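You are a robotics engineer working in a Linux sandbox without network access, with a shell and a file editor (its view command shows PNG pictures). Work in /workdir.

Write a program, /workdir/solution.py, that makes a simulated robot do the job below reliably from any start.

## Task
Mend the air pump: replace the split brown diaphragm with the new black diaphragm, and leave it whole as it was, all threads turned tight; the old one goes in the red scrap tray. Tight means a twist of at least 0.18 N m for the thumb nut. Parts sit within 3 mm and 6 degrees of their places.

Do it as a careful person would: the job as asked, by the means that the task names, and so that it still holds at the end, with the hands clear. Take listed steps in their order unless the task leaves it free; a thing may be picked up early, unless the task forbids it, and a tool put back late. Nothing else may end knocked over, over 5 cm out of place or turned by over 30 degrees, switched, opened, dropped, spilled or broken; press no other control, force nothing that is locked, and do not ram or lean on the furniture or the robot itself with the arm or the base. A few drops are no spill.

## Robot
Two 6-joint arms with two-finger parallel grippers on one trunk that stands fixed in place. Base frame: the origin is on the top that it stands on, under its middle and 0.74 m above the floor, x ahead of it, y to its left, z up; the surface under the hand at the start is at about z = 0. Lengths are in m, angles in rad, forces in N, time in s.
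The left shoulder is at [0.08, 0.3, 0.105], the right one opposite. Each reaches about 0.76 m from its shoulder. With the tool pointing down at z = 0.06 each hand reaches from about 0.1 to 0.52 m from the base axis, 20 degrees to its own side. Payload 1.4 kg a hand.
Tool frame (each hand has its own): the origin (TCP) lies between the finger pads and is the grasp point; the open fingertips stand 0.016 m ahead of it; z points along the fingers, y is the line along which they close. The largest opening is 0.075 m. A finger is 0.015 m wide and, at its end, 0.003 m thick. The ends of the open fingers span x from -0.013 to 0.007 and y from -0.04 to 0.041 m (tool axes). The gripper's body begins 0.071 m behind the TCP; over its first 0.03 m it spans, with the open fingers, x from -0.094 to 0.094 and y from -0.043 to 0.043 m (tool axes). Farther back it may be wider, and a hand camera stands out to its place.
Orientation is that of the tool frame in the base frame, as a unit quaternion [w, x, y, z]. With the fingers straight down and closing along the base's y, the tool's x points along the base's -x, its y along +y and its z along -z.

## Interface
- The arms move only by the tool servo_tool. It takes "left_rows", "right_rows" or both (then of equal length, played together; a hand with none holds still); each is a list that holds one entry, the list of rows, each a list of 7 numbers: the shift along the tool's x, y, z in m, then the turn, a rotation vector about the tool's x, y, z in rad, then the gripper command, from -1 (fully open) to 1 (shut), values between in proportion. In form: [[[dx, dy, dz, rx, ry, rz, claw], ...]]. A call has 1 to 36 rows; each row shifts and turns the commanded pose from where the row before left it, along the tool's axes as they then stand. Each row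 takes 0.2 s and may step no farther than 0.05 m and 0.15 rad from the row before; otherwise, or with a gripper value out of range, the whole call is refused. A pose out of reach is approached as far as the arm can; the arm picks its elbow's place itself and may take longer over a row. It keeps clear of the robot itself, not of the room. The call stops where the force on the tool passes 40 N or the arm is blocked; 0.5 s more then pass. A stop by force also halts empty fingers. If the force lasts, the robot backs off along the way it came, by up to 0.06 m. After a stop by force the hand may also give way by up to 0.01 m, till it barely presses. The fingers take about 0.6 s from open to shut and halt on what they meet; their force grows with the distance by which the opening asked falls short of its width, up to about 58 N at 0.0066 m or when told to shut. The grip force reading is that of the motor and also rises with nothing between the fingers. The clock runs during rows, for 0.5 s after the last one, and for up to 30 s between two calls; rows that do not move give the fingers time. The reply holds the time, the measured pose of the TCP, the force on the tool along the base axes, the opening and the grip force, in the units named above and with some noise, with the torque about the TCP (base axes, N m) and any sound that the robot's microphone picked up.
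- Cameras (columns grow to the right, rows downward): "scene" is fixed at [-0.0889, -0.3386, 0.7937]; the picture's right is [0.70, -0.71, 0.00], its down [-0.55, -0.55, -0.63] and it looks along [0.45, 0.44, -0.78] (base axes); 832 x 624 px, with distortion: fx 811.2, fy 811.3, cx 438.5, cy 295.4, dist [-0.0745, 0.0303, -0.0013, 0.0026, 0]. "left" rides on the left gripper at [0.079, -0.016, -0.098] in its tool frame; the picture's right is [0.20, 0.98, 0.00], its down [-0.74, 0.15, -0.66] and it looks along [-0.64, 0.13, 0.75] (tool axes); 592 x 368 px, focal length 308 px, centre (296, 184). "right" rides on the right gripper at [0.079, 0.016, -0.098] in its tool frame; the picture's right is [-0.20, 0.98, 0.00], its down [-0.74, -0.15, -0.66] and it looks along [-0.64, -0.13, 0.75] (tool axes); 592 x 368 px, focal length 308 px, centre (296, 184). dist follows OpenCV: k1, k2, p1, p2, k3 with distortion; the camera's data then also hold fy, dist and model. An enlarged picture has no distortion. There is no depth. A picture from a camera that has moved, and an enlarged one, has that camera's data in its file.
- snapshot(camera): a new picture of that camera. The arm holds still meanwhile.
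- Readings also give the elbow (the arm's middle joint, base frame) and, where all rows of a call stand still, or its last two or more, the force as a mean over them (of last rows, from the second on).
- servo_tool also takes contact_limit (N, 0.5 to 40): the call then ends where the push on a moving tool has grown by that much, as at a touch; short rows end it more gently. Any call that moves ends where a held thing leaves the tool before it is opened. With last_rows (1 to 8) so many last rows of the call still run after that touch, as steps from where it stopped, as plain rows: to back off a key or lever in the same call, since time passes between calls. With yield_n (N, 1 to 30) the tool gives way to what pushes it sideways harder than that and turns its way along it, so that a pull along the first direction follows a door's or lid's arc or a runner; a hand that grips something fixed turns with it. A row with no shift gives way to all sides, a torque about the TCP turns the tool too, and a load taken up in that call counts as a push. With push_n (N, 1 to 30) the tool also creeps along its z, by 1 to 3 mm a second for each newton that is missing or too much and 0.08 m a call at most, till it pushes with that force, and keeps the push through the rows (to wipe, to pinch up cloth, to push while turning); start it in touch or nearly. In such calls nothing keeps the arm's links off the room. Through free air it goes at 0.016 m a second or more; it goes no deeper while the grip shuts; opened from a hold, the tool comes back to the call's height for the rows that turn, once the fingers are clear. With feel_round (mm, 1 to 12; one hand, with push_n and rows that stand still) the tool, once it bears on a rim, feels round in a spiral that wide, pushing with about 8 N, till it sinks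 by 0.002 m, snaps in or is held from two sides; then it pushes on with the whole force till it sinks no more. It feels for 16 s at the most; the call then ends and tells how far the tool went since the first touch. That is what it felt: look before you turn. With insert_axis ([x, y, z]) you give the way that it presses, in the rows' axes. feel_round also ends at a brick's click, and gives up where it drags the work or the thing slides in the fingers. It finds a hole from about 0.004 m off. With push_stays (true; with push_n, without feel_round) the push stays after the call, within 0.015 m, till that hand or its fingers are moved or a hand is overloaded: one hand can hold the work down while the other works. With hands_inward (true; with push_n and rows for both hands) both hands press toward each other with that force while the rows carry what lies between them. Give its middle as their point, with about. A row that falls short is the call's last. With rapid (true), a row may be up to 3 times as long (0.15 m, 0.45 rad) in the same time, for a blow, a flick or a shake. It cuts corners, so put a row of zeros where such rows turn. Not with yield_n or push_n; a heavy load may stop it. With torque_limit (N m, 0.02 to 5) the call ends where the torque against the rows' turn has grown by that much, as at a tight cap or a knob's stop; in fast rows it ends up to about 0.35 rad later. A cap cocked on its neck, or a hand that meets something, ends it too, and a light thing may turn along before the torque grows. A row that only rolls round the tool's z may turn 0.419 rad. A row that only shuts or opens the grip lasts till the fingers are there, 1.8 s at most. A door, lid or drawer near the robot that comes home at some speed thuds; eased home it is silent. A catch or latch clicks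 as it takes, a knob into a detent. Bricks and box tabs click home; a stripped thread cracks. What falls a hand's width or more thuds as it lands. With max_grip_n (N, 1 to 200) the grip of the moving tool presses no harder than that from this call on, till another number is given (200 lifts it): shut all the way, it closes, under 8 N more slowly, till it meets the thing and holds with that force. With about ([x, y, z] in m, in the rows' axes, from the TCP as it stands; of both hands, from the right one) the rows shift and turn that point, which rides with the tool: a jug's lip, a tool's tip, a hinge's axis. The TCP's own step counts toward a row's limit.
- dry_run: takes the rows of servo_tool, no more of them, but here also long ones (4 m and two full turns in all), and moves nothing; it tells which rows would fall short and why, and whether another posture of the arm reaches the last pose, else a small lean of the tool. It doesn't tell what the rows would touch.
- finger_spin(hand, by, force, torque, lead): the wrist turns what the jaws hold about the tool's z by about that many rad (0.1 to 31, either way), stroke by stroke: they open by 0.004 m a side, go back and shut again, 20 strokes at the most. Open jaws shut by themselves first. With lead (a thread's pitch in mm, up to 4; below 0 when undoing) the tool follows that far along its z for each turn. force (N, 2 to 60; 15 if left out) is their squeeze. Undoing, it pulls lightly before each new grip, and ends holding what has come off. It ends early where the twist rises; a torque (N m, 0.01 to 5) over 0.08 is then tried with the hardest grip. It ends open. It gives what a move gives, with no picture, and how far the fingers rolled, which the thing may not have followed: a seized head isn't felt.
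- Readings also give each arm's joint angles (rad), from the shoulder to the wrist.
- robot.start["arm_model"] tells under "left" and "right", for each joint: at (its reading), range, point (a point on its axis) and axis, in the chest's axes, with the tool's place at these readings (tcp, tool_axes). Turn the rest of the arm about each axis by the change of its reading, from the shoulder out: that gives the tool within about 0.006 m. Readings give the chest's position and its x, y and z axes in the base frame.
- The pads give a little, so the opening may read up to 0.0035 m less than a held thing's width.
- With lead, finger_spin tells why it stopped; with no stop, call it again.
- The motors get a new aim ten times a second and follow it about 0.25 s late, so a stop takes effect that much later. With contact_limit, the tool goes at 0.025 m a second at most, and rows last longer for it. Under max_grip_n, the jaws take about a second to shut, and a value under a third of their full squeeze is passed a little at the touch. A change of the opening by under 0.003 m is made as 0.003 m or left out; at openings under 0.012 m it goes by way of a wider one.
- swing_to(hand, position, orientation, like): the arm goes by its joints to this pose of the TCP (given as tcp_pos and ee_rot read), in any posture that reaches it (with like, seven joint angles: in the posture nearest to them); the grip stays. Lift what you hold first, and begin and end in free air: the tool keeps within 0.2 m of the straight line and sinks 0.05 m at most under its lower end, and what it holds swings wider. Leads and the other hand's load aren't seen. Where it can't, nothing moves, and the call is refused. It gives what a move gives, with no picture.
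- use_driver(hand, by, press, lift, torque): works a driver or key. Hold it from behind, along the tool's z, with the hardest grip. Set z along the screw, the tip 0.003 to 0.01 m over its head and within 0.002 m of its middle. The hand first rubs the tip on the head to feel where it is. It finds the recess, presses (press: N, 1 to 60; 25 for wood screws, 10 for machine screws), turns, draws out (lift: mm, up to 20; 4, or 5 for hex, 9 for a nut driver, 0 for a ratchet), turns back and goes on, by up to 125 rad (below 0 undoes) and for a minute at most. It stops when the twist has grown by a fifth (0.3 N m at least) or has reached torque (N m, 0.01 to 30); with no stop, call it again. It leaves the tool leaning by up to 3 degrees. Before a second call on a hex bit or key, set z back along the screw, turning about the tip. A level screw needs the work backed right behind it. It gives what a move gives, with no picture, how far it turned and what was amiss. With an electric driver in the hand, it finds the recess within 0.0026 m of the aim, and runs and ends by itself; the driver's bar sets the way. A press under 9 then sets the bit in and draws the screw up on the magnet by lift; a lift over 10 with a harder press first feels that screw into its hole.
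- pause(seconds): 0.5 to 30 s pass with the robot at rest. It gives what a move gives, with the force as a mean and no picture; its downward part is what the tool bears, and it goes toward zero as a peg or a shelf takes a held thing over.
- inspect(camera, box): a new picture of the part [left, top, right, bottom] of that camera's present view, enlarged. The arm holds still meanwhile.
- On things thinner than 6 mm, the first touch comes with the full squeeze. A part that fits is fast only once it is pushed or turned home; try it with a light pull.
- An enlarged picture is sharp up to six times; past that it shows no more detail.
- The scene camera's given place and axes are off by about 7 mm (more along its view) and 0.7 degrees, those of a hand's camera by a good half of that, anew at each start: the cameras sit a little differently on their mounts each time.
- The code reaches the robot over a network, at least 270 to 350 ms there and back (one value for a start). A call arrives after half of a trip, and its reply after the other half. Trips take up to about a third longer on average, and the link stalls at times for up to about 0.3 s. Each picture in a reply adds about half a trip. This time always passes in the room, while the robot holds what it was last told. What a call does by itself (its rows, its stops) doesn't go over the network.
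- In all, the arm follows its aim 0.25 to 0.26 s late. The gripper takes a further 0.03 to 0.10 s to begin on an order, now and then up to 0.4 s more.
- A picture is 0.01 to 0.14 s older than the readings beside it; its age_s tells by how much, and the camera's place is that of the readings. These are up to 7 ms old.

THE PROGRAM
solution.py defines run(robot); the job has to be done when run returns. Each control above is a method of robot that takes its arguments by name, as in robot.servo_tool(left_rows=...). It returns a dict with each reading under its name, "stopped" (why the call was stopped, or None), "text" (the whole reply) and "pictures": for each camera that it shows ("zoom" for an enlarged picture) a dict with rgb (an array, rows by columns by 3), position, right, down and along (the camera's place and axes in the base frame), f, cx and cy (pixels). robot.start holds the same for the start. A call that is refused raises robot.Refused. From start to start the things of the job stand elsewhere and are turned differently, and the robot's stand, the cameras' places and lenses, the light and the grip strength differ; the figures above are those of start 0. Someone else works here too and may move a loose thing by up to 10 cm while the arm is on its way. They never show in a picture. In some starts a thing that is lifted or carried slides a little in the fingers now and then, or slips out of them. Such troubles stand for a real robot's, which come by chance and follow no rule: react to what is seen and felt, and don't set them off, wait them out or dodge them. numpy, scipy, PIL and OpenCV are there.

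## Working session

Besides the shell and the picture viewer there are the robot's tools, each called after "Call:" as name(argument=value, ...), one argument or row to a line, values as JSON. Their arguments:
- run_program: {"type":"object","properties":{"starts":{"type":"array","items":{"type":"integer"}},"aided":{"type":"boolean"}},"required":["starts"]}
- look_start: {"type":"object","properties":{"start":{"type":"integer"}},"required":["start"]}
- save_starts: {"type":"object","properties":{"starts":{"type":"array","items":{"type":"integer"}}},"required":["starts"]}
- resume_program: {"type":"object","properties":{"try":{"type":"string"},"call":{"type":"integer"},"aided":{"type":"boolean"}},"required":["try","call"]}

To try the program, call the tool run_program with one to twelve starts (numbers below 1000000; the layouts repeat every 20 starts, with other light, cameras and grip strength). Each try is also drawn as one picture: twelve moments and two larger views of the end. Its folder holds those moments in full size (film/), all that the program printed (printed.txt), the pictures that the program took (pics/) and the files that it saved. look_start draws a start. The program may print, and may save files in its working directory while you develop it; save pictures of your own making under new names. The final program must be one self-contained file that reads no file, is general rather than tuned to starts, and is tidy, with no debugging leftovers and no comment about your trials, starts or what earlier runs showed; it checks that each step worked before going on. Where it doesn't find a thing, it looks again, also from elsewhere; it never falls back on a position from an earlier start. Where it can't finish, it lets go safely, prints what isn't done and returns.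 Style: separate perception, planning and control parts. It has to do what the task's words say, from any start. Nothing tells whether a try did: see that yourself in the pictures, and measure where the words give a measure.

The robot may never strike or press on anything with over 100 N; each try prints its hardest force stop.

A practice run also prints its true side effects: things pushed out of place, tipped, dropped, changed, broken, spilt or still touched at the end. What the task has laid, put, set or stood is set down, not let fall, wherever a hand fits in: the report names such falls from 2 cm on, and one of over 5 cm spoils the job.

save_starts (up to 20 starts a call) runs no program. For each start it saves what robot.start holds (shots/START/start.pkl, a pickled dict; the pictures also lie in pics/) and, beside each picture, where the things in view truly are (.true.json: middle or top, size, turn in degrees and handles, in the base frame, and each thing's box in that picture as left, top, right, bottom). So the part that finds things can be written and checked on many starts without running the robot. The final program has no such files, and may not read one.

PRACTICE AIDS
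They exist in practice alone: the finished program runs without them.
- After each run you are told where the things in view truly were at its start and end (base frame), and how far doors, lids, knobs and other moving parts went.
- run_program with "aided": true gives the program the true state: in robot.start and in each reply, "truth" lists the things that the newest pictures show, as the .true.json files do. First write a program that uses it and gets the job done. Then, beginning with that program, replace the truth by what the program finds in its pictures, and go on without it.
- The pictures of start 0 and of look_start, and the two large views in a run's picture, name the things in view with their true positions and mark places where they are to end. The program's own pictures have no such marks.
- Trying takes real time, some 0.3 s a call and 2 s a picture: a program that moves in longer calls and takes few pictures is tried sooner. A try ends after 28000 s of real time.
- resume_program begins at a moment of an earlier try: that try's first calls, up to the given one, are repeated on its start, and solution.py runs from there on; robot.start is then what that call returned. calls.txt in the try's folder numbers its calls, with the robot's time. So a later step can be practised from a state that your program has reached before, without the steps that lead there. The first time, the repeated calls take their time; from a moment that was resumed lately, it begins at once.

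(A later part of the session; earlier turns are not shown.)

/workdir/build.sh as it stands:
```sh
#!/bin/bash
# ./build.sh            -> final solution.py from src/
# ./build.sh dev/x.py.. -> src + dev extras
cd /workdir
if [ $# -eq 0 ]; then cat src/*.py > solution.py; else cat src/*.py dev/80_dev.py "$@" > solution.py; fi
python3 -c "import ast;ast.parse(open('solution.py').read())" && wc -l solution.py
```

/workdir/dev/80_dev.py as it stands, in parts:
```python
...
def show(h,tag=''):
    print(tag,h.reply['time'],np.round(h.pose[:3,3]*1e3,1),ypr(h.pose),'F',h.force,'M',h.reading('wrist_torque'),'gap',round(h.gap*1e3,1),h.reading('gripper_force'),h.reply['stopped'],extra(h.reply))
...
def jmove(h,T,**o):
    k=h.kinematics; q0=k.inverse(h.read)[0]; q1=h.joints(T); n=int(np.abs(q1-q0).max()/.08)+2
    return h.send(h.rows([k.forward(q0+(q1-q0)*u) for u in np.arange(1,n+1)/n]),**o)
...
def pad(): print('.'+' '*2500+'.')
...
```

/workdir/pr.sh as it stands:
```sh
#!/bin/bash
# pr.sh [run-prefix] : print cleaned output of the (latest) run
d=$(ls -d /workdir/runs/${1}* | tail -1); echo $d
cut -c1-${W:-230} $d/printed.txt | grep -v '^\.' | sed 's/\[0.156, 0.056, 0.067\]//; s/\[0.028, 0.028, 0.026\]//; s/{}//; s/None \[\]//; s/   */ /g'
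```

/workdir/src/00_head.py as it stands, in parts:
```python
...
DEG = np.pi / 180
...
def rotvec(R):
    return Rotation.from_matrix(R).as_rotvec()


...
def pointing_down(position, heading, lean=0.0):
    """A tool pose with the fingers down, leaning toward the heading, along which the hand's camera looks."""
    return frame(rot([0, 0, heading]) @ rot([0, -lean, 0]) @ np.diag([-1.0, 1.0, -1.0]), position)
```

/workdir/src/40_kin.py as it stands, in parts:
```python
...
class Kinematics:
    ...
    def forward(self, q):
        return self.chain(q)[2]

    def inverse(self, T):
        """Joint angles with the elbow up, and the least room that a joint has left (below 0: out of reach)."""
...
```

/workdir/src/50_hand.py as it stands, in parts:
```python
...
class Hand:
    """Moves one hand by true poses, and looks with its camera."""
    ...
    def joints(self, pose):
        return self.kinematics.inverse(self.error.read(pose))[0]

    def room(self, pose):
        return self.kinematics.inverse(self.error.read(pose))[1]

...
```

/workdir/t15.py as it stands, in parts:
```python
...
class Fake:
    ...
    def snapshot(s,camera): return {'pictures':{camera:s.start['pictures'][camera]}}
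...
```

View /workdir/v/a.png

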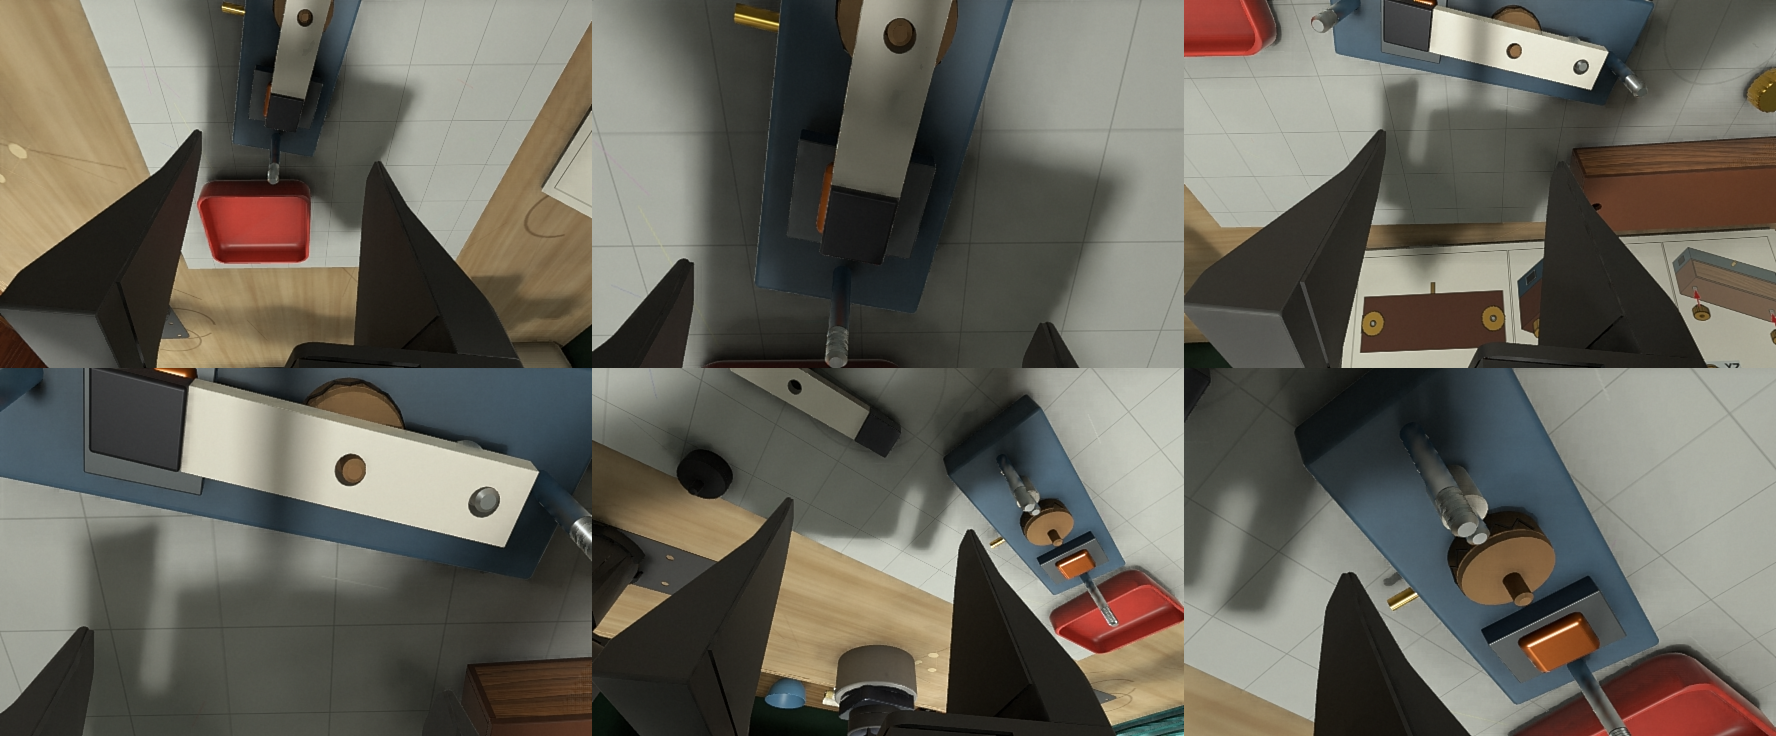

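```bash
cd /workdir
cat > dev/e19.py <<'E'
def rowsto(h,T,n=12):
    k=h.kinematics; q0=k.inverse(h.read)[0]; q1=k.inverse(T)[0]; P=[h.read]+[k.forward(q0+(q1-q0)*u) for u in np.arange(1,n+1)/n]
    return [[float(x) for x in [*(inv(a)@b)[:3,3],*rotvec((inv(a)@b)[:3,:3]),h.claw]] for a,b in zip(P,P[1:])]
def run(robot):
    L,R=Hand(robot,'left'),Hand(robot,'right')
    for d in(.3,.2,.15,.1):
        a=pointing_down([.28,d/2,.1],-40*DEG); b=pointing_down([.28,-d/2,.1],40*DEG); t=time.time()
        r=robot.dry_run(left_rows=[rowsto(L,a)],right_rows=[rowsto(R,b)]); print(d,time.time()-t,{k:v for k,v in r.items() if k not in('truth','pictures')})
    r=robot.dry_run(left_rows=[rowsto(L,pointing_down([.38,-.2,.1],-50*DEG,50*DEG))]); print(r['text'])
    for h,s in((L,1),(R,-1)):
        T=pointing_down([.06+.2*np.cos(1.3),s*(.3+.2*np.sin(1.3)),.17],s*1.3,.45); print(h.room(T),h.joints(T)); jmove(h,T); show(h)
    v=robot.snapshot(camera='scene')
    pad()
E
./build.sh dev/e19.py
```

```text
934 solution.py
```

Call:
run_program(
  starts=[6],
  aided=true,
)

```text
start 6: the program ran to its end; ended at 12 s after 8 calls; force stops 0; side effects: none; picture: runs/034_start6/film.png
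truly, at the start (base frame, m): air pump chassis middle [0.356, 0.062, 0.043], turned -89.0 degrees; air pump cover middle [0.356, 0.062, 0.049], turned -89.0 degrees; new black diaphragm middle [0.209, 0.207, 0.018], turned 157.0 degrees; thumb nut middle [0.355, 0.128, 0.075], turned -89.0 degrees; orange towel middle [0.439, 0.519, 0.022], its own corners [[0.529, 0.53, 0.003], [0.446, 0.619, 0.003], [0.355, 0.63, 0.022], [0.358, 0.391, 0.005]], 30% lying open; grey project board middle [0.361, 0.041, 0.005], turned -91.0 degrees; air pump leaflet middle [0.645, 0.021, 0.133], turned -89.0 degrees; cream laundry basket middle [0.59, -0.685, 0.045], turned 90.0 degrees
truly, at the end (base frame, m): air pump chassis middle [0.356, 0.062, 0.043], turned -89.0 degrees; air pump cover middle [0.356, 0.062, 0.049], turned -89.0 degrees; new black diaphragm middle [0.209, 0.207, 0.018], turned 157.0 degrees; thumb nut middle [0.355, 0.128, 0.075], turned -89.0 degrees; thumb nut middle [0.357, -0.004, 0.075], turned -89.0 degrees; scrap top [0.308, -0.109, 0.013], turned 62.0 degrees; folded teal t-shirt middle [0.179, -0.719, 0.029], turned -89.0 degrees; folded teal t-shirt middle [0.196, -0.714, 0.009], turned -91.0 degrees; orange towel middle [0.439, 0.519, 0.022], its own corners [[0.529, 0.53, 0.003], [0.446, 0.619, 0.003], [0.355, 0.63, 0.022], [0.358, 0.391, 0.005]], 30% lying open
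                                                                                                                                                                                                                                                                                                                                                                                                                                                                                                                                                                                                                                                                                                                                                                                                                                                                                                                                                                                                                                                                                                                                                                                                                                                                                                                                                                                                                                                                                                                                                                                                                                                                                                                                                                                                                                                                                                                                                                                                                                                                                                                                                                                                                                                                                                                                                                                                                                                                                                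                                                                                                  .
```

```bash
cd /workdir; W=900 ./pr.sh; ls runs/034*/pics
```

```text
/workdir/runs/034_start6
0.3 0.24869680404663086 {'stopped': None, 'text': 'every row is in reach', 'every row is in reach': ''}
0.2 0.27084851264953613 {'stopped': None, 'text': 'left hand would fall short: row 12 (row 12: the arm would meet the other arm; short by 0.015 m and 0.052 rad; another posture of the arm reaches the last pose)', 'left hand would fall short': 'row 12 (row 12: the arm would meet the other arm; short by 0.015 m and 0.052 rad; another posture of the arm reaches the last pose)'}
0.15 0.3125607967376709 {'stopped': None, 'text': 'left hand would fall short: row 11 (row 11: the arm would meet the other arm; short by 0.012 m and 0.035 rad; another posture of the arm reaches the last pose)\nright hand would fall short: row 11 (row 11: the arm would meet the other arm; short by 0.012 m and 0.035 rad; another posture of the arm reaches the last pose)', 'left hand would fall short': 'row 11 (row 11: the arm would meet the other arm; short by 0.012 m and 0.035 rad; another posture of the arm reaches the last pose)', 'right hand would fall short': 'row 11 (row 11: the arm would meet the other arm; short by 0.012 m and 0.035 rad; another posture of the arm reaches the last pose)'}
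0.1 0.2638866901397705 {'stopped': None, 'text': 'left hand would fall short: row 10 (row 10: the arm would meet the other arm; short by 0.013 m and 0.035 rad; another posture of the arm reaches the last pose)\nright hand would fall short: row 10 (row 10: the arm would meet the other arm; short by 0.013 m and 0.035 rad; another posture of the arm reaches the last pose)', 'left hand would fall short': 'row 10 (row 10: the arm would meet the other arm; short by 0.013 m and 0.035 rad; another posture of the arm reaches the last pose)', 'right hand would fall short': 'row 10 (row 10: the arm would meet the other arm; short by 0.013 m and 0.035 rad; another posture of the arm reaches the last pose)'}
every row is in reach
0.2941400865238276 [-1.3 -0.5 2.01 1.14 1.57 0. ]
 6.3 [113.7 492.4 170.7] [ 74.7 -25.9 0.1] F [1.3 1.2 1.4] M [-0.09 0.01 -0.03] gap 75.0 0.1 
0.2944585848754405 [-1.3 -0.5 2.01 1.14 1.57 -0. ]
 10.8 [ 113.7 -492.3 170.3] [-74.4 -25.6 -0.1] F [0.4 0.8 0.4] M [ 0.02 0. -0.04] gap 75.0 0.1 
000_left.json
000_left.png
000_right.json
000_right.png
000_scene.json
000_scene.png
009_scene.json
009_scene.png
```

```bash
cd /workdir && ls && wc -l src/* dev/*
```

```text
build.sh
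ck
dev
exp.py
kin.py
lg.py
lib0.py
lib1.py
mg.py
mont.py
off.py
pics
pr.sh
rect.py
runs
shots
solution.py
src
start0
summ.py
t1.py
t10.py
t11.py
t12.py
t13.py
t14.py
t15.py
t16.py
t17.py
t18.py
t19.py
t2.py
t20.py
t21.py
t22.py
t23.py
t24.py
t25.py
t26.py
t27.py
t3.py
t4.py
t5.py
t6.py
t7.py
t8.py
t9.py
v
vis0.py
vis1.py
   94 src/00_head.py
  188 src/10_view.py
  136 src/20_shapes.py
   30 src/22_board.py
   42 src/25_fingers.py
   14 src/30_parts.py
  116 src/40_kin.py
   58 src/42_clear.py
  156 src/50_hand.py
   87 dev/80_dev.py
   22 dev/e1.py
   27 dev/e10.py
   26 dev/e11.py
   14 dev/e12.py
   20 dev/e13.py
   24 dev/e14.py
   15 dev/e15.py
   23 dev/e16.py
   26 dev/e17.py
   14 dev/e18.py
   13 dev/e19.py
   27 dev/e2.py
   22 dev/e3.py
   25 dev/e4.py
   14 dev/e5.py
    9 dev/e6.py
   31 dev/e7.py
   21 dev/e8.py
   17 dev/e9.py
 1311 total
```

```bash
cd /workdir && cat src/00_head.py src/10_view.py src/20_shapes.py
```

```text
"""Mend the air pump: swap its split diaphragm for the new one and close it up again.

The grid printed on the project board serves as a calibration plate. Every picture is registered
to it, which tells where a hand truly is, and the parts are found by fitting their edges.
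"""
from copy import copy
from functools import cache, cached_property
from itertools import product

import cv2
import numpy as np
from numpy.linalg import inv, norm
from scipy.spatial import ConvexHull
from scipy.spatial.transform import Rotation

MM = 0.001
DEG = np.pi / 180
UP = np.array([0.0, 0.0, 1.0])
ZERO = np.zeros(3)


class Trouble(Exception):
    """A step cannot be finished."""


# ======================================================================================
# Geometry: poses are 4 x 4 matrices
# ======================================================================================

def rot(vector):
    return cv2.Rodrigues(np.asarray(vector, float))[0]


def rotvec(R):
    return Rotation.from_matrix(R).as_rotvec()


def frame(R=np.eye(3), p=(0, 0, 0)):
    T = np.eye(4)
    T[:3, :3], T[:3, 3] = R, p
    return T


def flat(x=0.0, y=0.0, z=0.0, yaw=0.0):
    return frame(rot([0, 0, yaw]), (x, y, z))


def apply(T, points):
    return np.asarray(points) @ T[:3, :3].T + T[:3, 3]


def raised(T, dz):
    return flat(z=dz) @ T


def nudged(T, twist):
    """T shifted and turned about its own origin, along the axes of the frame it is given in."""
    return frame(rot(twist[3:]) @ T[:3, :3], T[:3, 3] + twist[:3])


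def difference(A, B):
    """The twist that nudges A onto B."""
    return np.r_[B[:3, 3] - A[:3, 3], rotvec(B[:3, :3] @ A[:3, :3].T)]


def about(point, turn):
    """The motion that turns by a rotation vector about a point."""
    R = rot(turn)
    return frame(R, point - R @ point)


def unit(v):
    return np.asarray(v, float) / max(norm(v), 1e-12)


def wrap(angle):
    return (angle + np.pi) % (2 * np.pi) - np.pi


def angle_about(axis, a, b):
    return np.arctan2(axis @ np.cross(a, b), a @ b - (axis @ a) * (axis @ b))


def yaw_of(T):
    return np.arctan2(T[1, 0], T[0, 0])


def tilt_of(T):
    return np.arccos(np.clip(T[2, 2], -1, 1))


def pointing_down(position, heading, lean=0.0):
    """A tool pose with the fingers down, leaning toward the heading, along which the hand's camera looks."""
    return frame(rot([0, 0, heading]) @ rot([0, -lean, 0]) @ np.diag([-1.0, 1.0, -1.0]), position)


# ======================================================================================
# Perception: pictures, and the board's grid as a calibration plate
# ======================================================================================

BOARD_TOP = 9 * MM
BOARD_HALF = np.array([300, 145]) * MM
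GRID_PITCH = 40 * MM
GRID_PHASE = np.array([0, 5]) * MM


def sample(image, uv):
    """Bilinear samples at pixel positions of any shape."""
    count = uv[..., 0].size
    table = np.zeros((-(-max(count, 1) // 512) * 512, 2), np.float32)
    table[:count] = uv.reshape(-1, 2)
    values = cv2.remap(image, table.reshape(-1, 512, 2), None, cv2.INTER_LINEAR, borderMode=cv2.BORDER_REPLICATE)
    return values.reshape((len(table),) + image.shape[2:])[:count].reshape(uv.shape[:-1] + image.shape[2:])


def derivative(image, du, dv):
    return cv2.Sobel(image, cv2.CV_32F, du, dv, ksize=3) / (8 if du + dv == 1 else 4)


class View:
    """An undistorted picture with its camera's pose, as given and as best known."""

    def __init__(self, picture):
        self.f = float(picture["f"])
        self.centre = np.array([picture["cx"], picture["cy"]], float) - 0.5
        self.rgb = np.ascontiguousarray(picture["rgb"])
        self.size = np.array(self.rgb.shape[1::-1])
        if picture.get("dist") is not None:
            lens, ideal = (np.array([[self.f, 0, self.centre[0]], [0, fy, self.centre[1]], [0, 0, 1]])
                           for fy in (picture["fy"], self.f))
            self.rgb = cv2.undistort(self.rgb, lens, np.array(picture["dist"], float), None, ideal)
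        u, _, vt = np.linalg.svd(np.array([picture["right"], picture["down"], picture["along"]], float).T)
        self.given = frame(u @ vt, picture["position"])
        self.pose = self.given.copy()
        self.covered = np.zeros(self.rgb.shape[:2], np.uint8)
        self.registered = False

    @property
    def eye(self):
        return self.pose[:3, 3]

    def project(self, points):
        local = apply(inv(self.pose), points)
        return local[..., :2] / np.maximum(local[..., 2:], 1e-3) * self.f + self.centre

    def rays(self, uv):
        uv = np.asarray(uv, float)
        return np.concatenate([(uv - self.centre) / self.f, np.ones(uv.shape[:-1] + (1,))], -1)

    def on_plane(self, uv, z, pose=None):
        pose = self.pose if pose is None else pose
        rays = self.rays(uv) @ pose[:3, :3].T
        return pose[:3, 3] + rays * (z - pose[2, 3]) / np.minimum(rays[..., 2:], -1e-3)

    def shows(self, uv, margin=3):
        inside = (uv > margin).all(-1) & (uv < self.size - 1 - margin).all(-1)
        return inside & (sample(self.covered, uv) == 0)

    @cached_property
    def gradients(self):
        colour = cv2.GaussianBlur(self.rgb.astype(np.float32), (0, 0), 0.9) + 14
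        features = np.dstack([np.sqrt(colour.mean(2)) / 7, 1.5 * np.log(colour[..., 0] / colour[..., 1]),
                              1.5 * np.log(colour[..., 2] / colour[..., 1])])
        return derivative(features, 1, 0), derivative(features, 0, 1)


def line_filter(angle, width=1.1, length=3.5):
    """Answers to a thin dark line whose normal has this angle."""
    v, u = np.mgrid[-8:9, -8:9]
    across, along = (u * np.cos(angle) + v * np.sin(angle)) / width, (v * np.cos(angle) - u * np.sin(angle)) / length
    bell = np.exp(-(across ** 2 + along ** 2) / 2)
    kernel = bell * (across ** 2 - (bell * across ** 2).sum() / bell.sum())
    return (kernel / norm(kernel)).astype(np.float32)


def thin_lines(view):
    """Points on thin dark lines over grey ground that stand out from the grain, and the lines' normals."""
    rgb = view.rgb.astype(np.float32)
    grey, angles = rgb.mean(2), np.arange(12) * np.pi / 12
    answers = np.array([cv2.filter2D(grey, -1, line_filter(angle)) for angle in angles])
    strength = answers.max(0)
    crosswise = np.take_along_axis(answers, (answers.argmax(0)[None] + 6) % 12, 0)[0]
    grain = cv2.medianBlur(np.clip(np.abs(crosswise) * 20, 0, 255).astype(np.uint8), 25) / 20 + 0.25
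    rows, columns = np.nonzero((strength > 4.5 * grain) & (strength > 3 * np.abs(crosswise)) & (view.covered == 0))
    angle = np.angle(np.exp(2j * angles) @ np.maximum(answers[:, rows, columns], 0) ** 2) / 2
    points, normals = np.c_[columns, rows].astype(float), np.c_[np.cos(angle), np.sin(angle)]
    left, middle, right = (sample(strength, points + k * normals) for k in (-1, 0, 1))
    keep = (middle >= left) & (middle > right)
    offsets = 0.5 * (left - right)[keep] / (left - 2 * middle + right)[keep]
    points, normals = points[keep] + offsets[:, None] * normals[keep], normals[keep]

    along = np.arange(-4, 5, 2)[:, None, None] * normals[:, ::-1] * [-1, 1]
    before, middle, after = (sample(grey, points + along + 3 * k * normals).mean(0) for k in (-1, 0, 1))
    depth = np.minimum(before, after) - middle
    colour = sample(cv2.GaussianBlur(rgb, (0, 0), 2), points)
    keep = ((depth > 0.25 * np.abs(before - after)) & (depth < 0.3 * middle) & view.shows(points, 5)
            & (np.ptp(colour, axis=1) < 0.33 * (colour.max(1) + 5)) & (middle > 30))
    return points[keep], normals[keep]


class GridFit:
    """Finds a camera's pose in the board's frame from the grid lines in its picture."""

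    def __init__(self, view, guess, doubt):
        self.view, self.guess, self.doubt, self.prior = view, guess, doubt, inv(doubt)
        points, normals = thin_lines(view)
        ground = view.on_plane(points, BOARD_TOP, guess)
        keep = (np.abs(ground[:, :2]) < BOARD_HALF + 0.01 + 3 * np.sqrt(doubt[0, 0])).all(1)
        keep &= norm(ground - guess[:3, 3], axis=1) < max(0.5, 2 * guess[2, 3])
        self.rays, self.normals, self.index = view.rays(points[keep]), normals[keep], np.arange(keep.sum())

    def slants(self, R, family=None):
        """How far each point's direction is from that of the grid lines of the nearer family, and that family."""
        directions = [R[k, :2] - self.rays[:, :2] * R[k, 2] for k in (1, 0)]
        slants = np.array([(d * self.normals).sum(1) / norm(d, axis=1) for d in directions]).T
        family = np.abs(slants).argmin(1) if family is None else family
        return slants[self.index, family], family

    def slopes(self, R, family):
        rays = self.rays @ R.T
        return rays[self.index, family] / -np.minimum(rays[:, 2], -1e-3)

    def orientation(self):
        """The camera's turn from the lines' directions alone."""
        R = self.guess[:3, :3]
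        for scale in (0.2, 0.15, 0.1, 0.07, 0.05, 0.04):
            error, family = self.slants(R)
            J = np.array([self.slants(rot(1e-4 * axis) @ R, family)[0] - error for axis in np.eye(3)]).T / 1e-4
            weighted = J.T / (1 + (error / scale) ** 2) ** 2
            R = rot(-np.linalg.solve(weighted @ J + 0.5 * np.eye(3), weighted @ error)) @ R
        return R

    def placed(self, R, pivot):
        """The camera, so turned about the pivot, shifted to agree with the lines' spacing and phase."""
        near = apply(self.guess, pivot) - R @ pivot
        slant, family = self.slants(R)
        slopes = self.slopes(R, family)
        heights = near[2] - BOARD_TOP + np.linspace(-3, 3, 31) * min(np.sqrt(self.doubt[2, 2]), 8 * MM)
        waves = np.array([np.exp(2j * np.pi * heights[:, None] * slopes[(family == k) & (np.abs(slant) < 0.15)]
                                 / GRID_PITCH).sum(1) for k in (0, 1)])
        best = np.abs(waves).sum(0).argmax()
        xy = GRID_PHASE - np.angle(waves[:, best]) / (2 * np.pi) * GRID_PITCH
        return frame(R, np.r_[xy + GRID_PITCH * np.round((near[:2] - xy) / GRID_PITCH), heights[best] + BOARD_TOP])

    def misses(self, T, family, lines):
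        planes = np.zeros((len(lines), 3))
        planes[self.index, family], planes[:, 2] = T[2, 3] - BOARD_TOP, lines - T[:2, 3][family]
        planes = planes @ T[:3, :3]
        return (planes * self.rays).sum(1) / norm(planes[:, :2], axis=1) * self.view.f

    def refine(self, T):
        """A score, the pose, the information that the lines hold on it, and how many points of each family fit."""
        for scale in (8, 6, 4, 3, 2, 1.5, 1, 0.7, 0.5):
            slant, family = self.slants(T[:3, :3])
            place = T[:2, 3][family] + self.slopes(T[:3, :3], family) * (T[2, 3] - BOARD_TOP)
            lines = GRID_PHASE[family] + GRID_PITCH * np.round((place - GRID_PHASE[family]) / GRID_PITCH)
            error = self.misses(T, family, lines)
            J = np.array([self.misses(nudged(T, 1e-5 * step), family, lines) - error for step in np.eye(6)]).T / 1e-5
            weights = 1 / (1 + (error / scale) ** 2 + (slant / 0.12) ** 4) ** 2
            weighted = J.T * weights / (4 * max(scale, 1) ** 2)
            off, information = difference(T, self.guess), weighted @ J
            T = nudged(T, np.linalg.solve(information + self.prior, self.prior @ off - weighted @ error))
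        counts = np.bincount(family[(np.abs(error) < 0.8) & (np.abs(slant) < 0.15)], minlength=2)
        return weights.sum() - off @ self.prior @ off, T, information, counts


def register(view, board, doubt, pivot):
    """Sets the view's pose from the grid and returns its covariance, or None if the grid is not made out.

    `doubt` is the covariance of the view's present pose, and `pivot` the point that is best known in it.
    """
    spin = np.kron(np.eye(2), board[:3, :3])
    grid = GridFit(view, inv(board) @ view.pose, spin.T @ doubt @ spin)
    if len(grid.index) < 80:
        return None
    starts = grid.guess, grid.placed(grid.guess[:3, :3], pivot), grid.placed(grid.orientation(), pivot)
    _, T, information, counts = max((grid.refine(start) for start in starts), key=lambda result: result[0])
    off = difference(grid.guess, T)
    if counts.min() < 40 or counts.sum() < 0.4 * len(grid.index) or off @ grid.prior @ off > 60:
        return None
    view.pose, view.registered = board @ T, True
    return spin @ inv(information + 0.01 * grid.prior) @ spin.T


# ======================================================================================
# Perception: fitting the edges of known shapes to pictures
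# ======================================================================================

def points_along(a, b, step):
    count = max(2, int(norm(np.subtract(b, a)) / step))
    shares = (np.arange(count)[:, None] + 0.5) / count
    return a + shares * np.subtract(b, a), np.tile(unit(np.subtract(b, a)), (count, 1))


class Wire:
    """Straight edges that hide nothing."""
    normals = None

    def __init__(self, segments):
        self.segments = np.array(segments, float)

    def edges(self, eye, step):
        return [points_along(a, b, step) for a, b in self.segments]


class Box(Wire):
    """Corners in millimetres."""

    def __init__(self, low, high):
        low, high = np.array(low) * MM, np.array(high) * MM
        corners = [np.where(pick, high, low) for pick in np.ndindex(2, 2, 2)]
        super().__init__([(a, b) for a in corners for b in corners if (b > a).sum() == 1 and (b >= a).all()])
        self.normals, self.offsets = np.r_[np.eye(3), -np.eye(3)], np.r_[high, -low]


class Cylinder:
    """Upright, on the x axis, in millimetres; without a top it is just a circle, as the rim of a hole is."""

    def __init__(self, x, radius, bottom, top=None):
        self.middle, self.radius = np.array([x * MM, 0, 0]), radius * MM
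        self.heights, self.normals = [z * MM for z in (bottom, top) if z is not None], None
        if top is not None:
            sides = self.spokes(np.arange(20) * np.pi / 10)
            self.normals = np.r_[sides, [UP, -UP]]
            self.offsets = np.r_[sides @ self.middle + 0.985 * self.radius, top * MM, -bottom * MM]

    @staticmethod
    def spokes(angles):
        return np.c_[np.cos(angles), np.sin(angles), np.zeros(len(angles))]

    def edges(self, eye, step):
        spokes = self.spokes(np.linspace(0, 2 * np.pi, max(12, int(2 * np.pi * self.radius / step)), endpoint=False))
        edges = [(self.middle + self.radius * spokes + UP * z, np.cross(UP, spokes)) for z in self.heights]
        x, y, _ = eye - self.middle
        if len(self.heights) == 2 and np.hypot(x, y) > 1.2 * self.radius:
            for spoke in self.spokes(np.arctan2(y, x) + np.array([-1, 1]) * np.arccos(self.radius / np.hypot(x, y))):
                edges.append(points_along(*(self.middle + self.radius * spoke + UP * z for z in self.heights), step))
        return edges


def hidden(points, eye, shapes):
    """Which points lie behind or inside the shapes."""
    result = np.zeros(len(points), bool)
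    for shape in shapes:
        if shape.normals is not None:
            slopes = (eye - points) @ shape.normals.T + 1e-12
            crossings = (shape.offsets - 0.1 * MM - points @ shape.normals.T) / slopes
            enter, leave = np.where(slopes < 0, crossings, 0).max(1), np.where(slopes > 0, crossings, 1).min(1)
            result |= np.maximum(enter, 0) < np.minimum(leave, 1)
    return result


def visible(view, points, others):
    shown = view.shows(view.project(points)) & (apply(inv(view.pose), points)[:, 2] > 0.01)
    for shapes, pose in others:
        shown &= ~hidden(apply(inv(pose), points), apply(inv(pose), view.eye), shapes)
    return shown


def outline(view, shapes, pose, others=()):
    """The edge points that should show: in the shape's frame, as pixels, and the edges' normals there."""
    eye = apply(inv(pose), view.eye)
    edges = [edge for shape in shapes for edge in shape.edges(eye, max(4 * norm(eye) / view.f, 0.5 * MM))]
    points, directions = (np.vstack(column) for column in zip(*edges))
    keep = visible(view, apply(pose, points), others) & ~hidden(points, eye, shapes)
    points, directions = points[keep], directions[keep]
    uv = view.project(apply(pose, points))
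    along = view.project(apply(pose, points + 1e-4 * directions)) - uv
    along /= norm(along, axis=1, keepdims=True) + 1e-12
    return points, uv, along[:, ::-1] * [-1, 1]


def nearest_edges(view, uv, normals, reach):
    """For each point, the offset along its normal to an edge in the picture, and how clear that edge is."""
    offsets = np.arange(-np.ceil(2.5 * reach), np.ceil(2.5 * reach) + 0.1, 0.5)
    du, dv = (sample(gradient, uv[:, None] + normals[:, None] * offsets[:, None]) for gradient in view.gradients)
    nu, nv = normals[:, 0, None, None], normals[:, 1, None, None]
    across, along = norm(du * nu + dv * nv, axis=-1), norm(du * nv - dv * nu, axis=-1)
    middle = across[:, 1:-1]
    peaks = (middle >= across[:, :-2]) & (middle > across[:, 2:]) & (middle > 2 * along[:, 1:-1])
    clarity = peaks * middle ** 2 / (middle ** 2 + 0.025 ** 2)
    best, index = (clarity * np.exp(-0.5 * (offsets[1:-1] / reach) ** 2)).argmax(1), np.arange(len(uv))
    left, centre, right = (across[index, best + k] for k in range(3))
    shift = np.clip(0.25 * (left - right) / np.minimum(left - 2 * centre + right, -1e-9), -0.5, 0.5)
    return offsets[best + 1] + shift, clarity[index, best]


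def moved(pose, twist):
    return pose @ frame(rot(twist[3:]), twist[:3])


class Fit:
    """The pose at which the shapes' edges best match the views.

    `spread` tells how far the pose may lie from the guess, along and about the shapes' own axes. `support` is
    the share of the edge points that were found, and `sigma` the uncertainty that is left.
    """

    def __init__(self, views, shapes, guess, spread, others=(), start=None, reaches=(6, 4, 3, 2, 1.5, 1, 1)):
        self.pose = (guess if start is None else start).copy()
        prior = np.diag(np.maximum(spread, 1e-6) ** -2.0)
        for reach in reaches:
            off = inv(guess) @ self.pose
            information, pull = prior.copy(), -prior @ np.r_[off[:3, 3], rotvec(off[:3, :3])]
            self.found = self.count = 0
            for view in views:
                points, uv, normals = outline(view, shapes(view) if callable(shapes) else shapes, self.pose, others)
                offsets, clarity = nearest_edges(view, uv, normals, reach)
                J = np.array([((view.project(apply(moved(self.pose, 1e-5 * step), points)) - uv) * normals).sum(1)
                              for step in np.eye(6)]).T / 1e-5
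                weighted = J.T * clarity / (1 + (offsets / reach) ** 2) ** 2 / 4
                information += weighted @ J
                pull += weighted @ offsets
                self.found += clarity[np.abs(offsets) < 1.2].sum()
                self.count += len(points)
            self.pose = moved(self.pose, np.linalg.solve(information, pull))
        self.support = self.found / max(self.count, 1)
        self.sigma = np.sqrt(np.diag(inv(information)))
```

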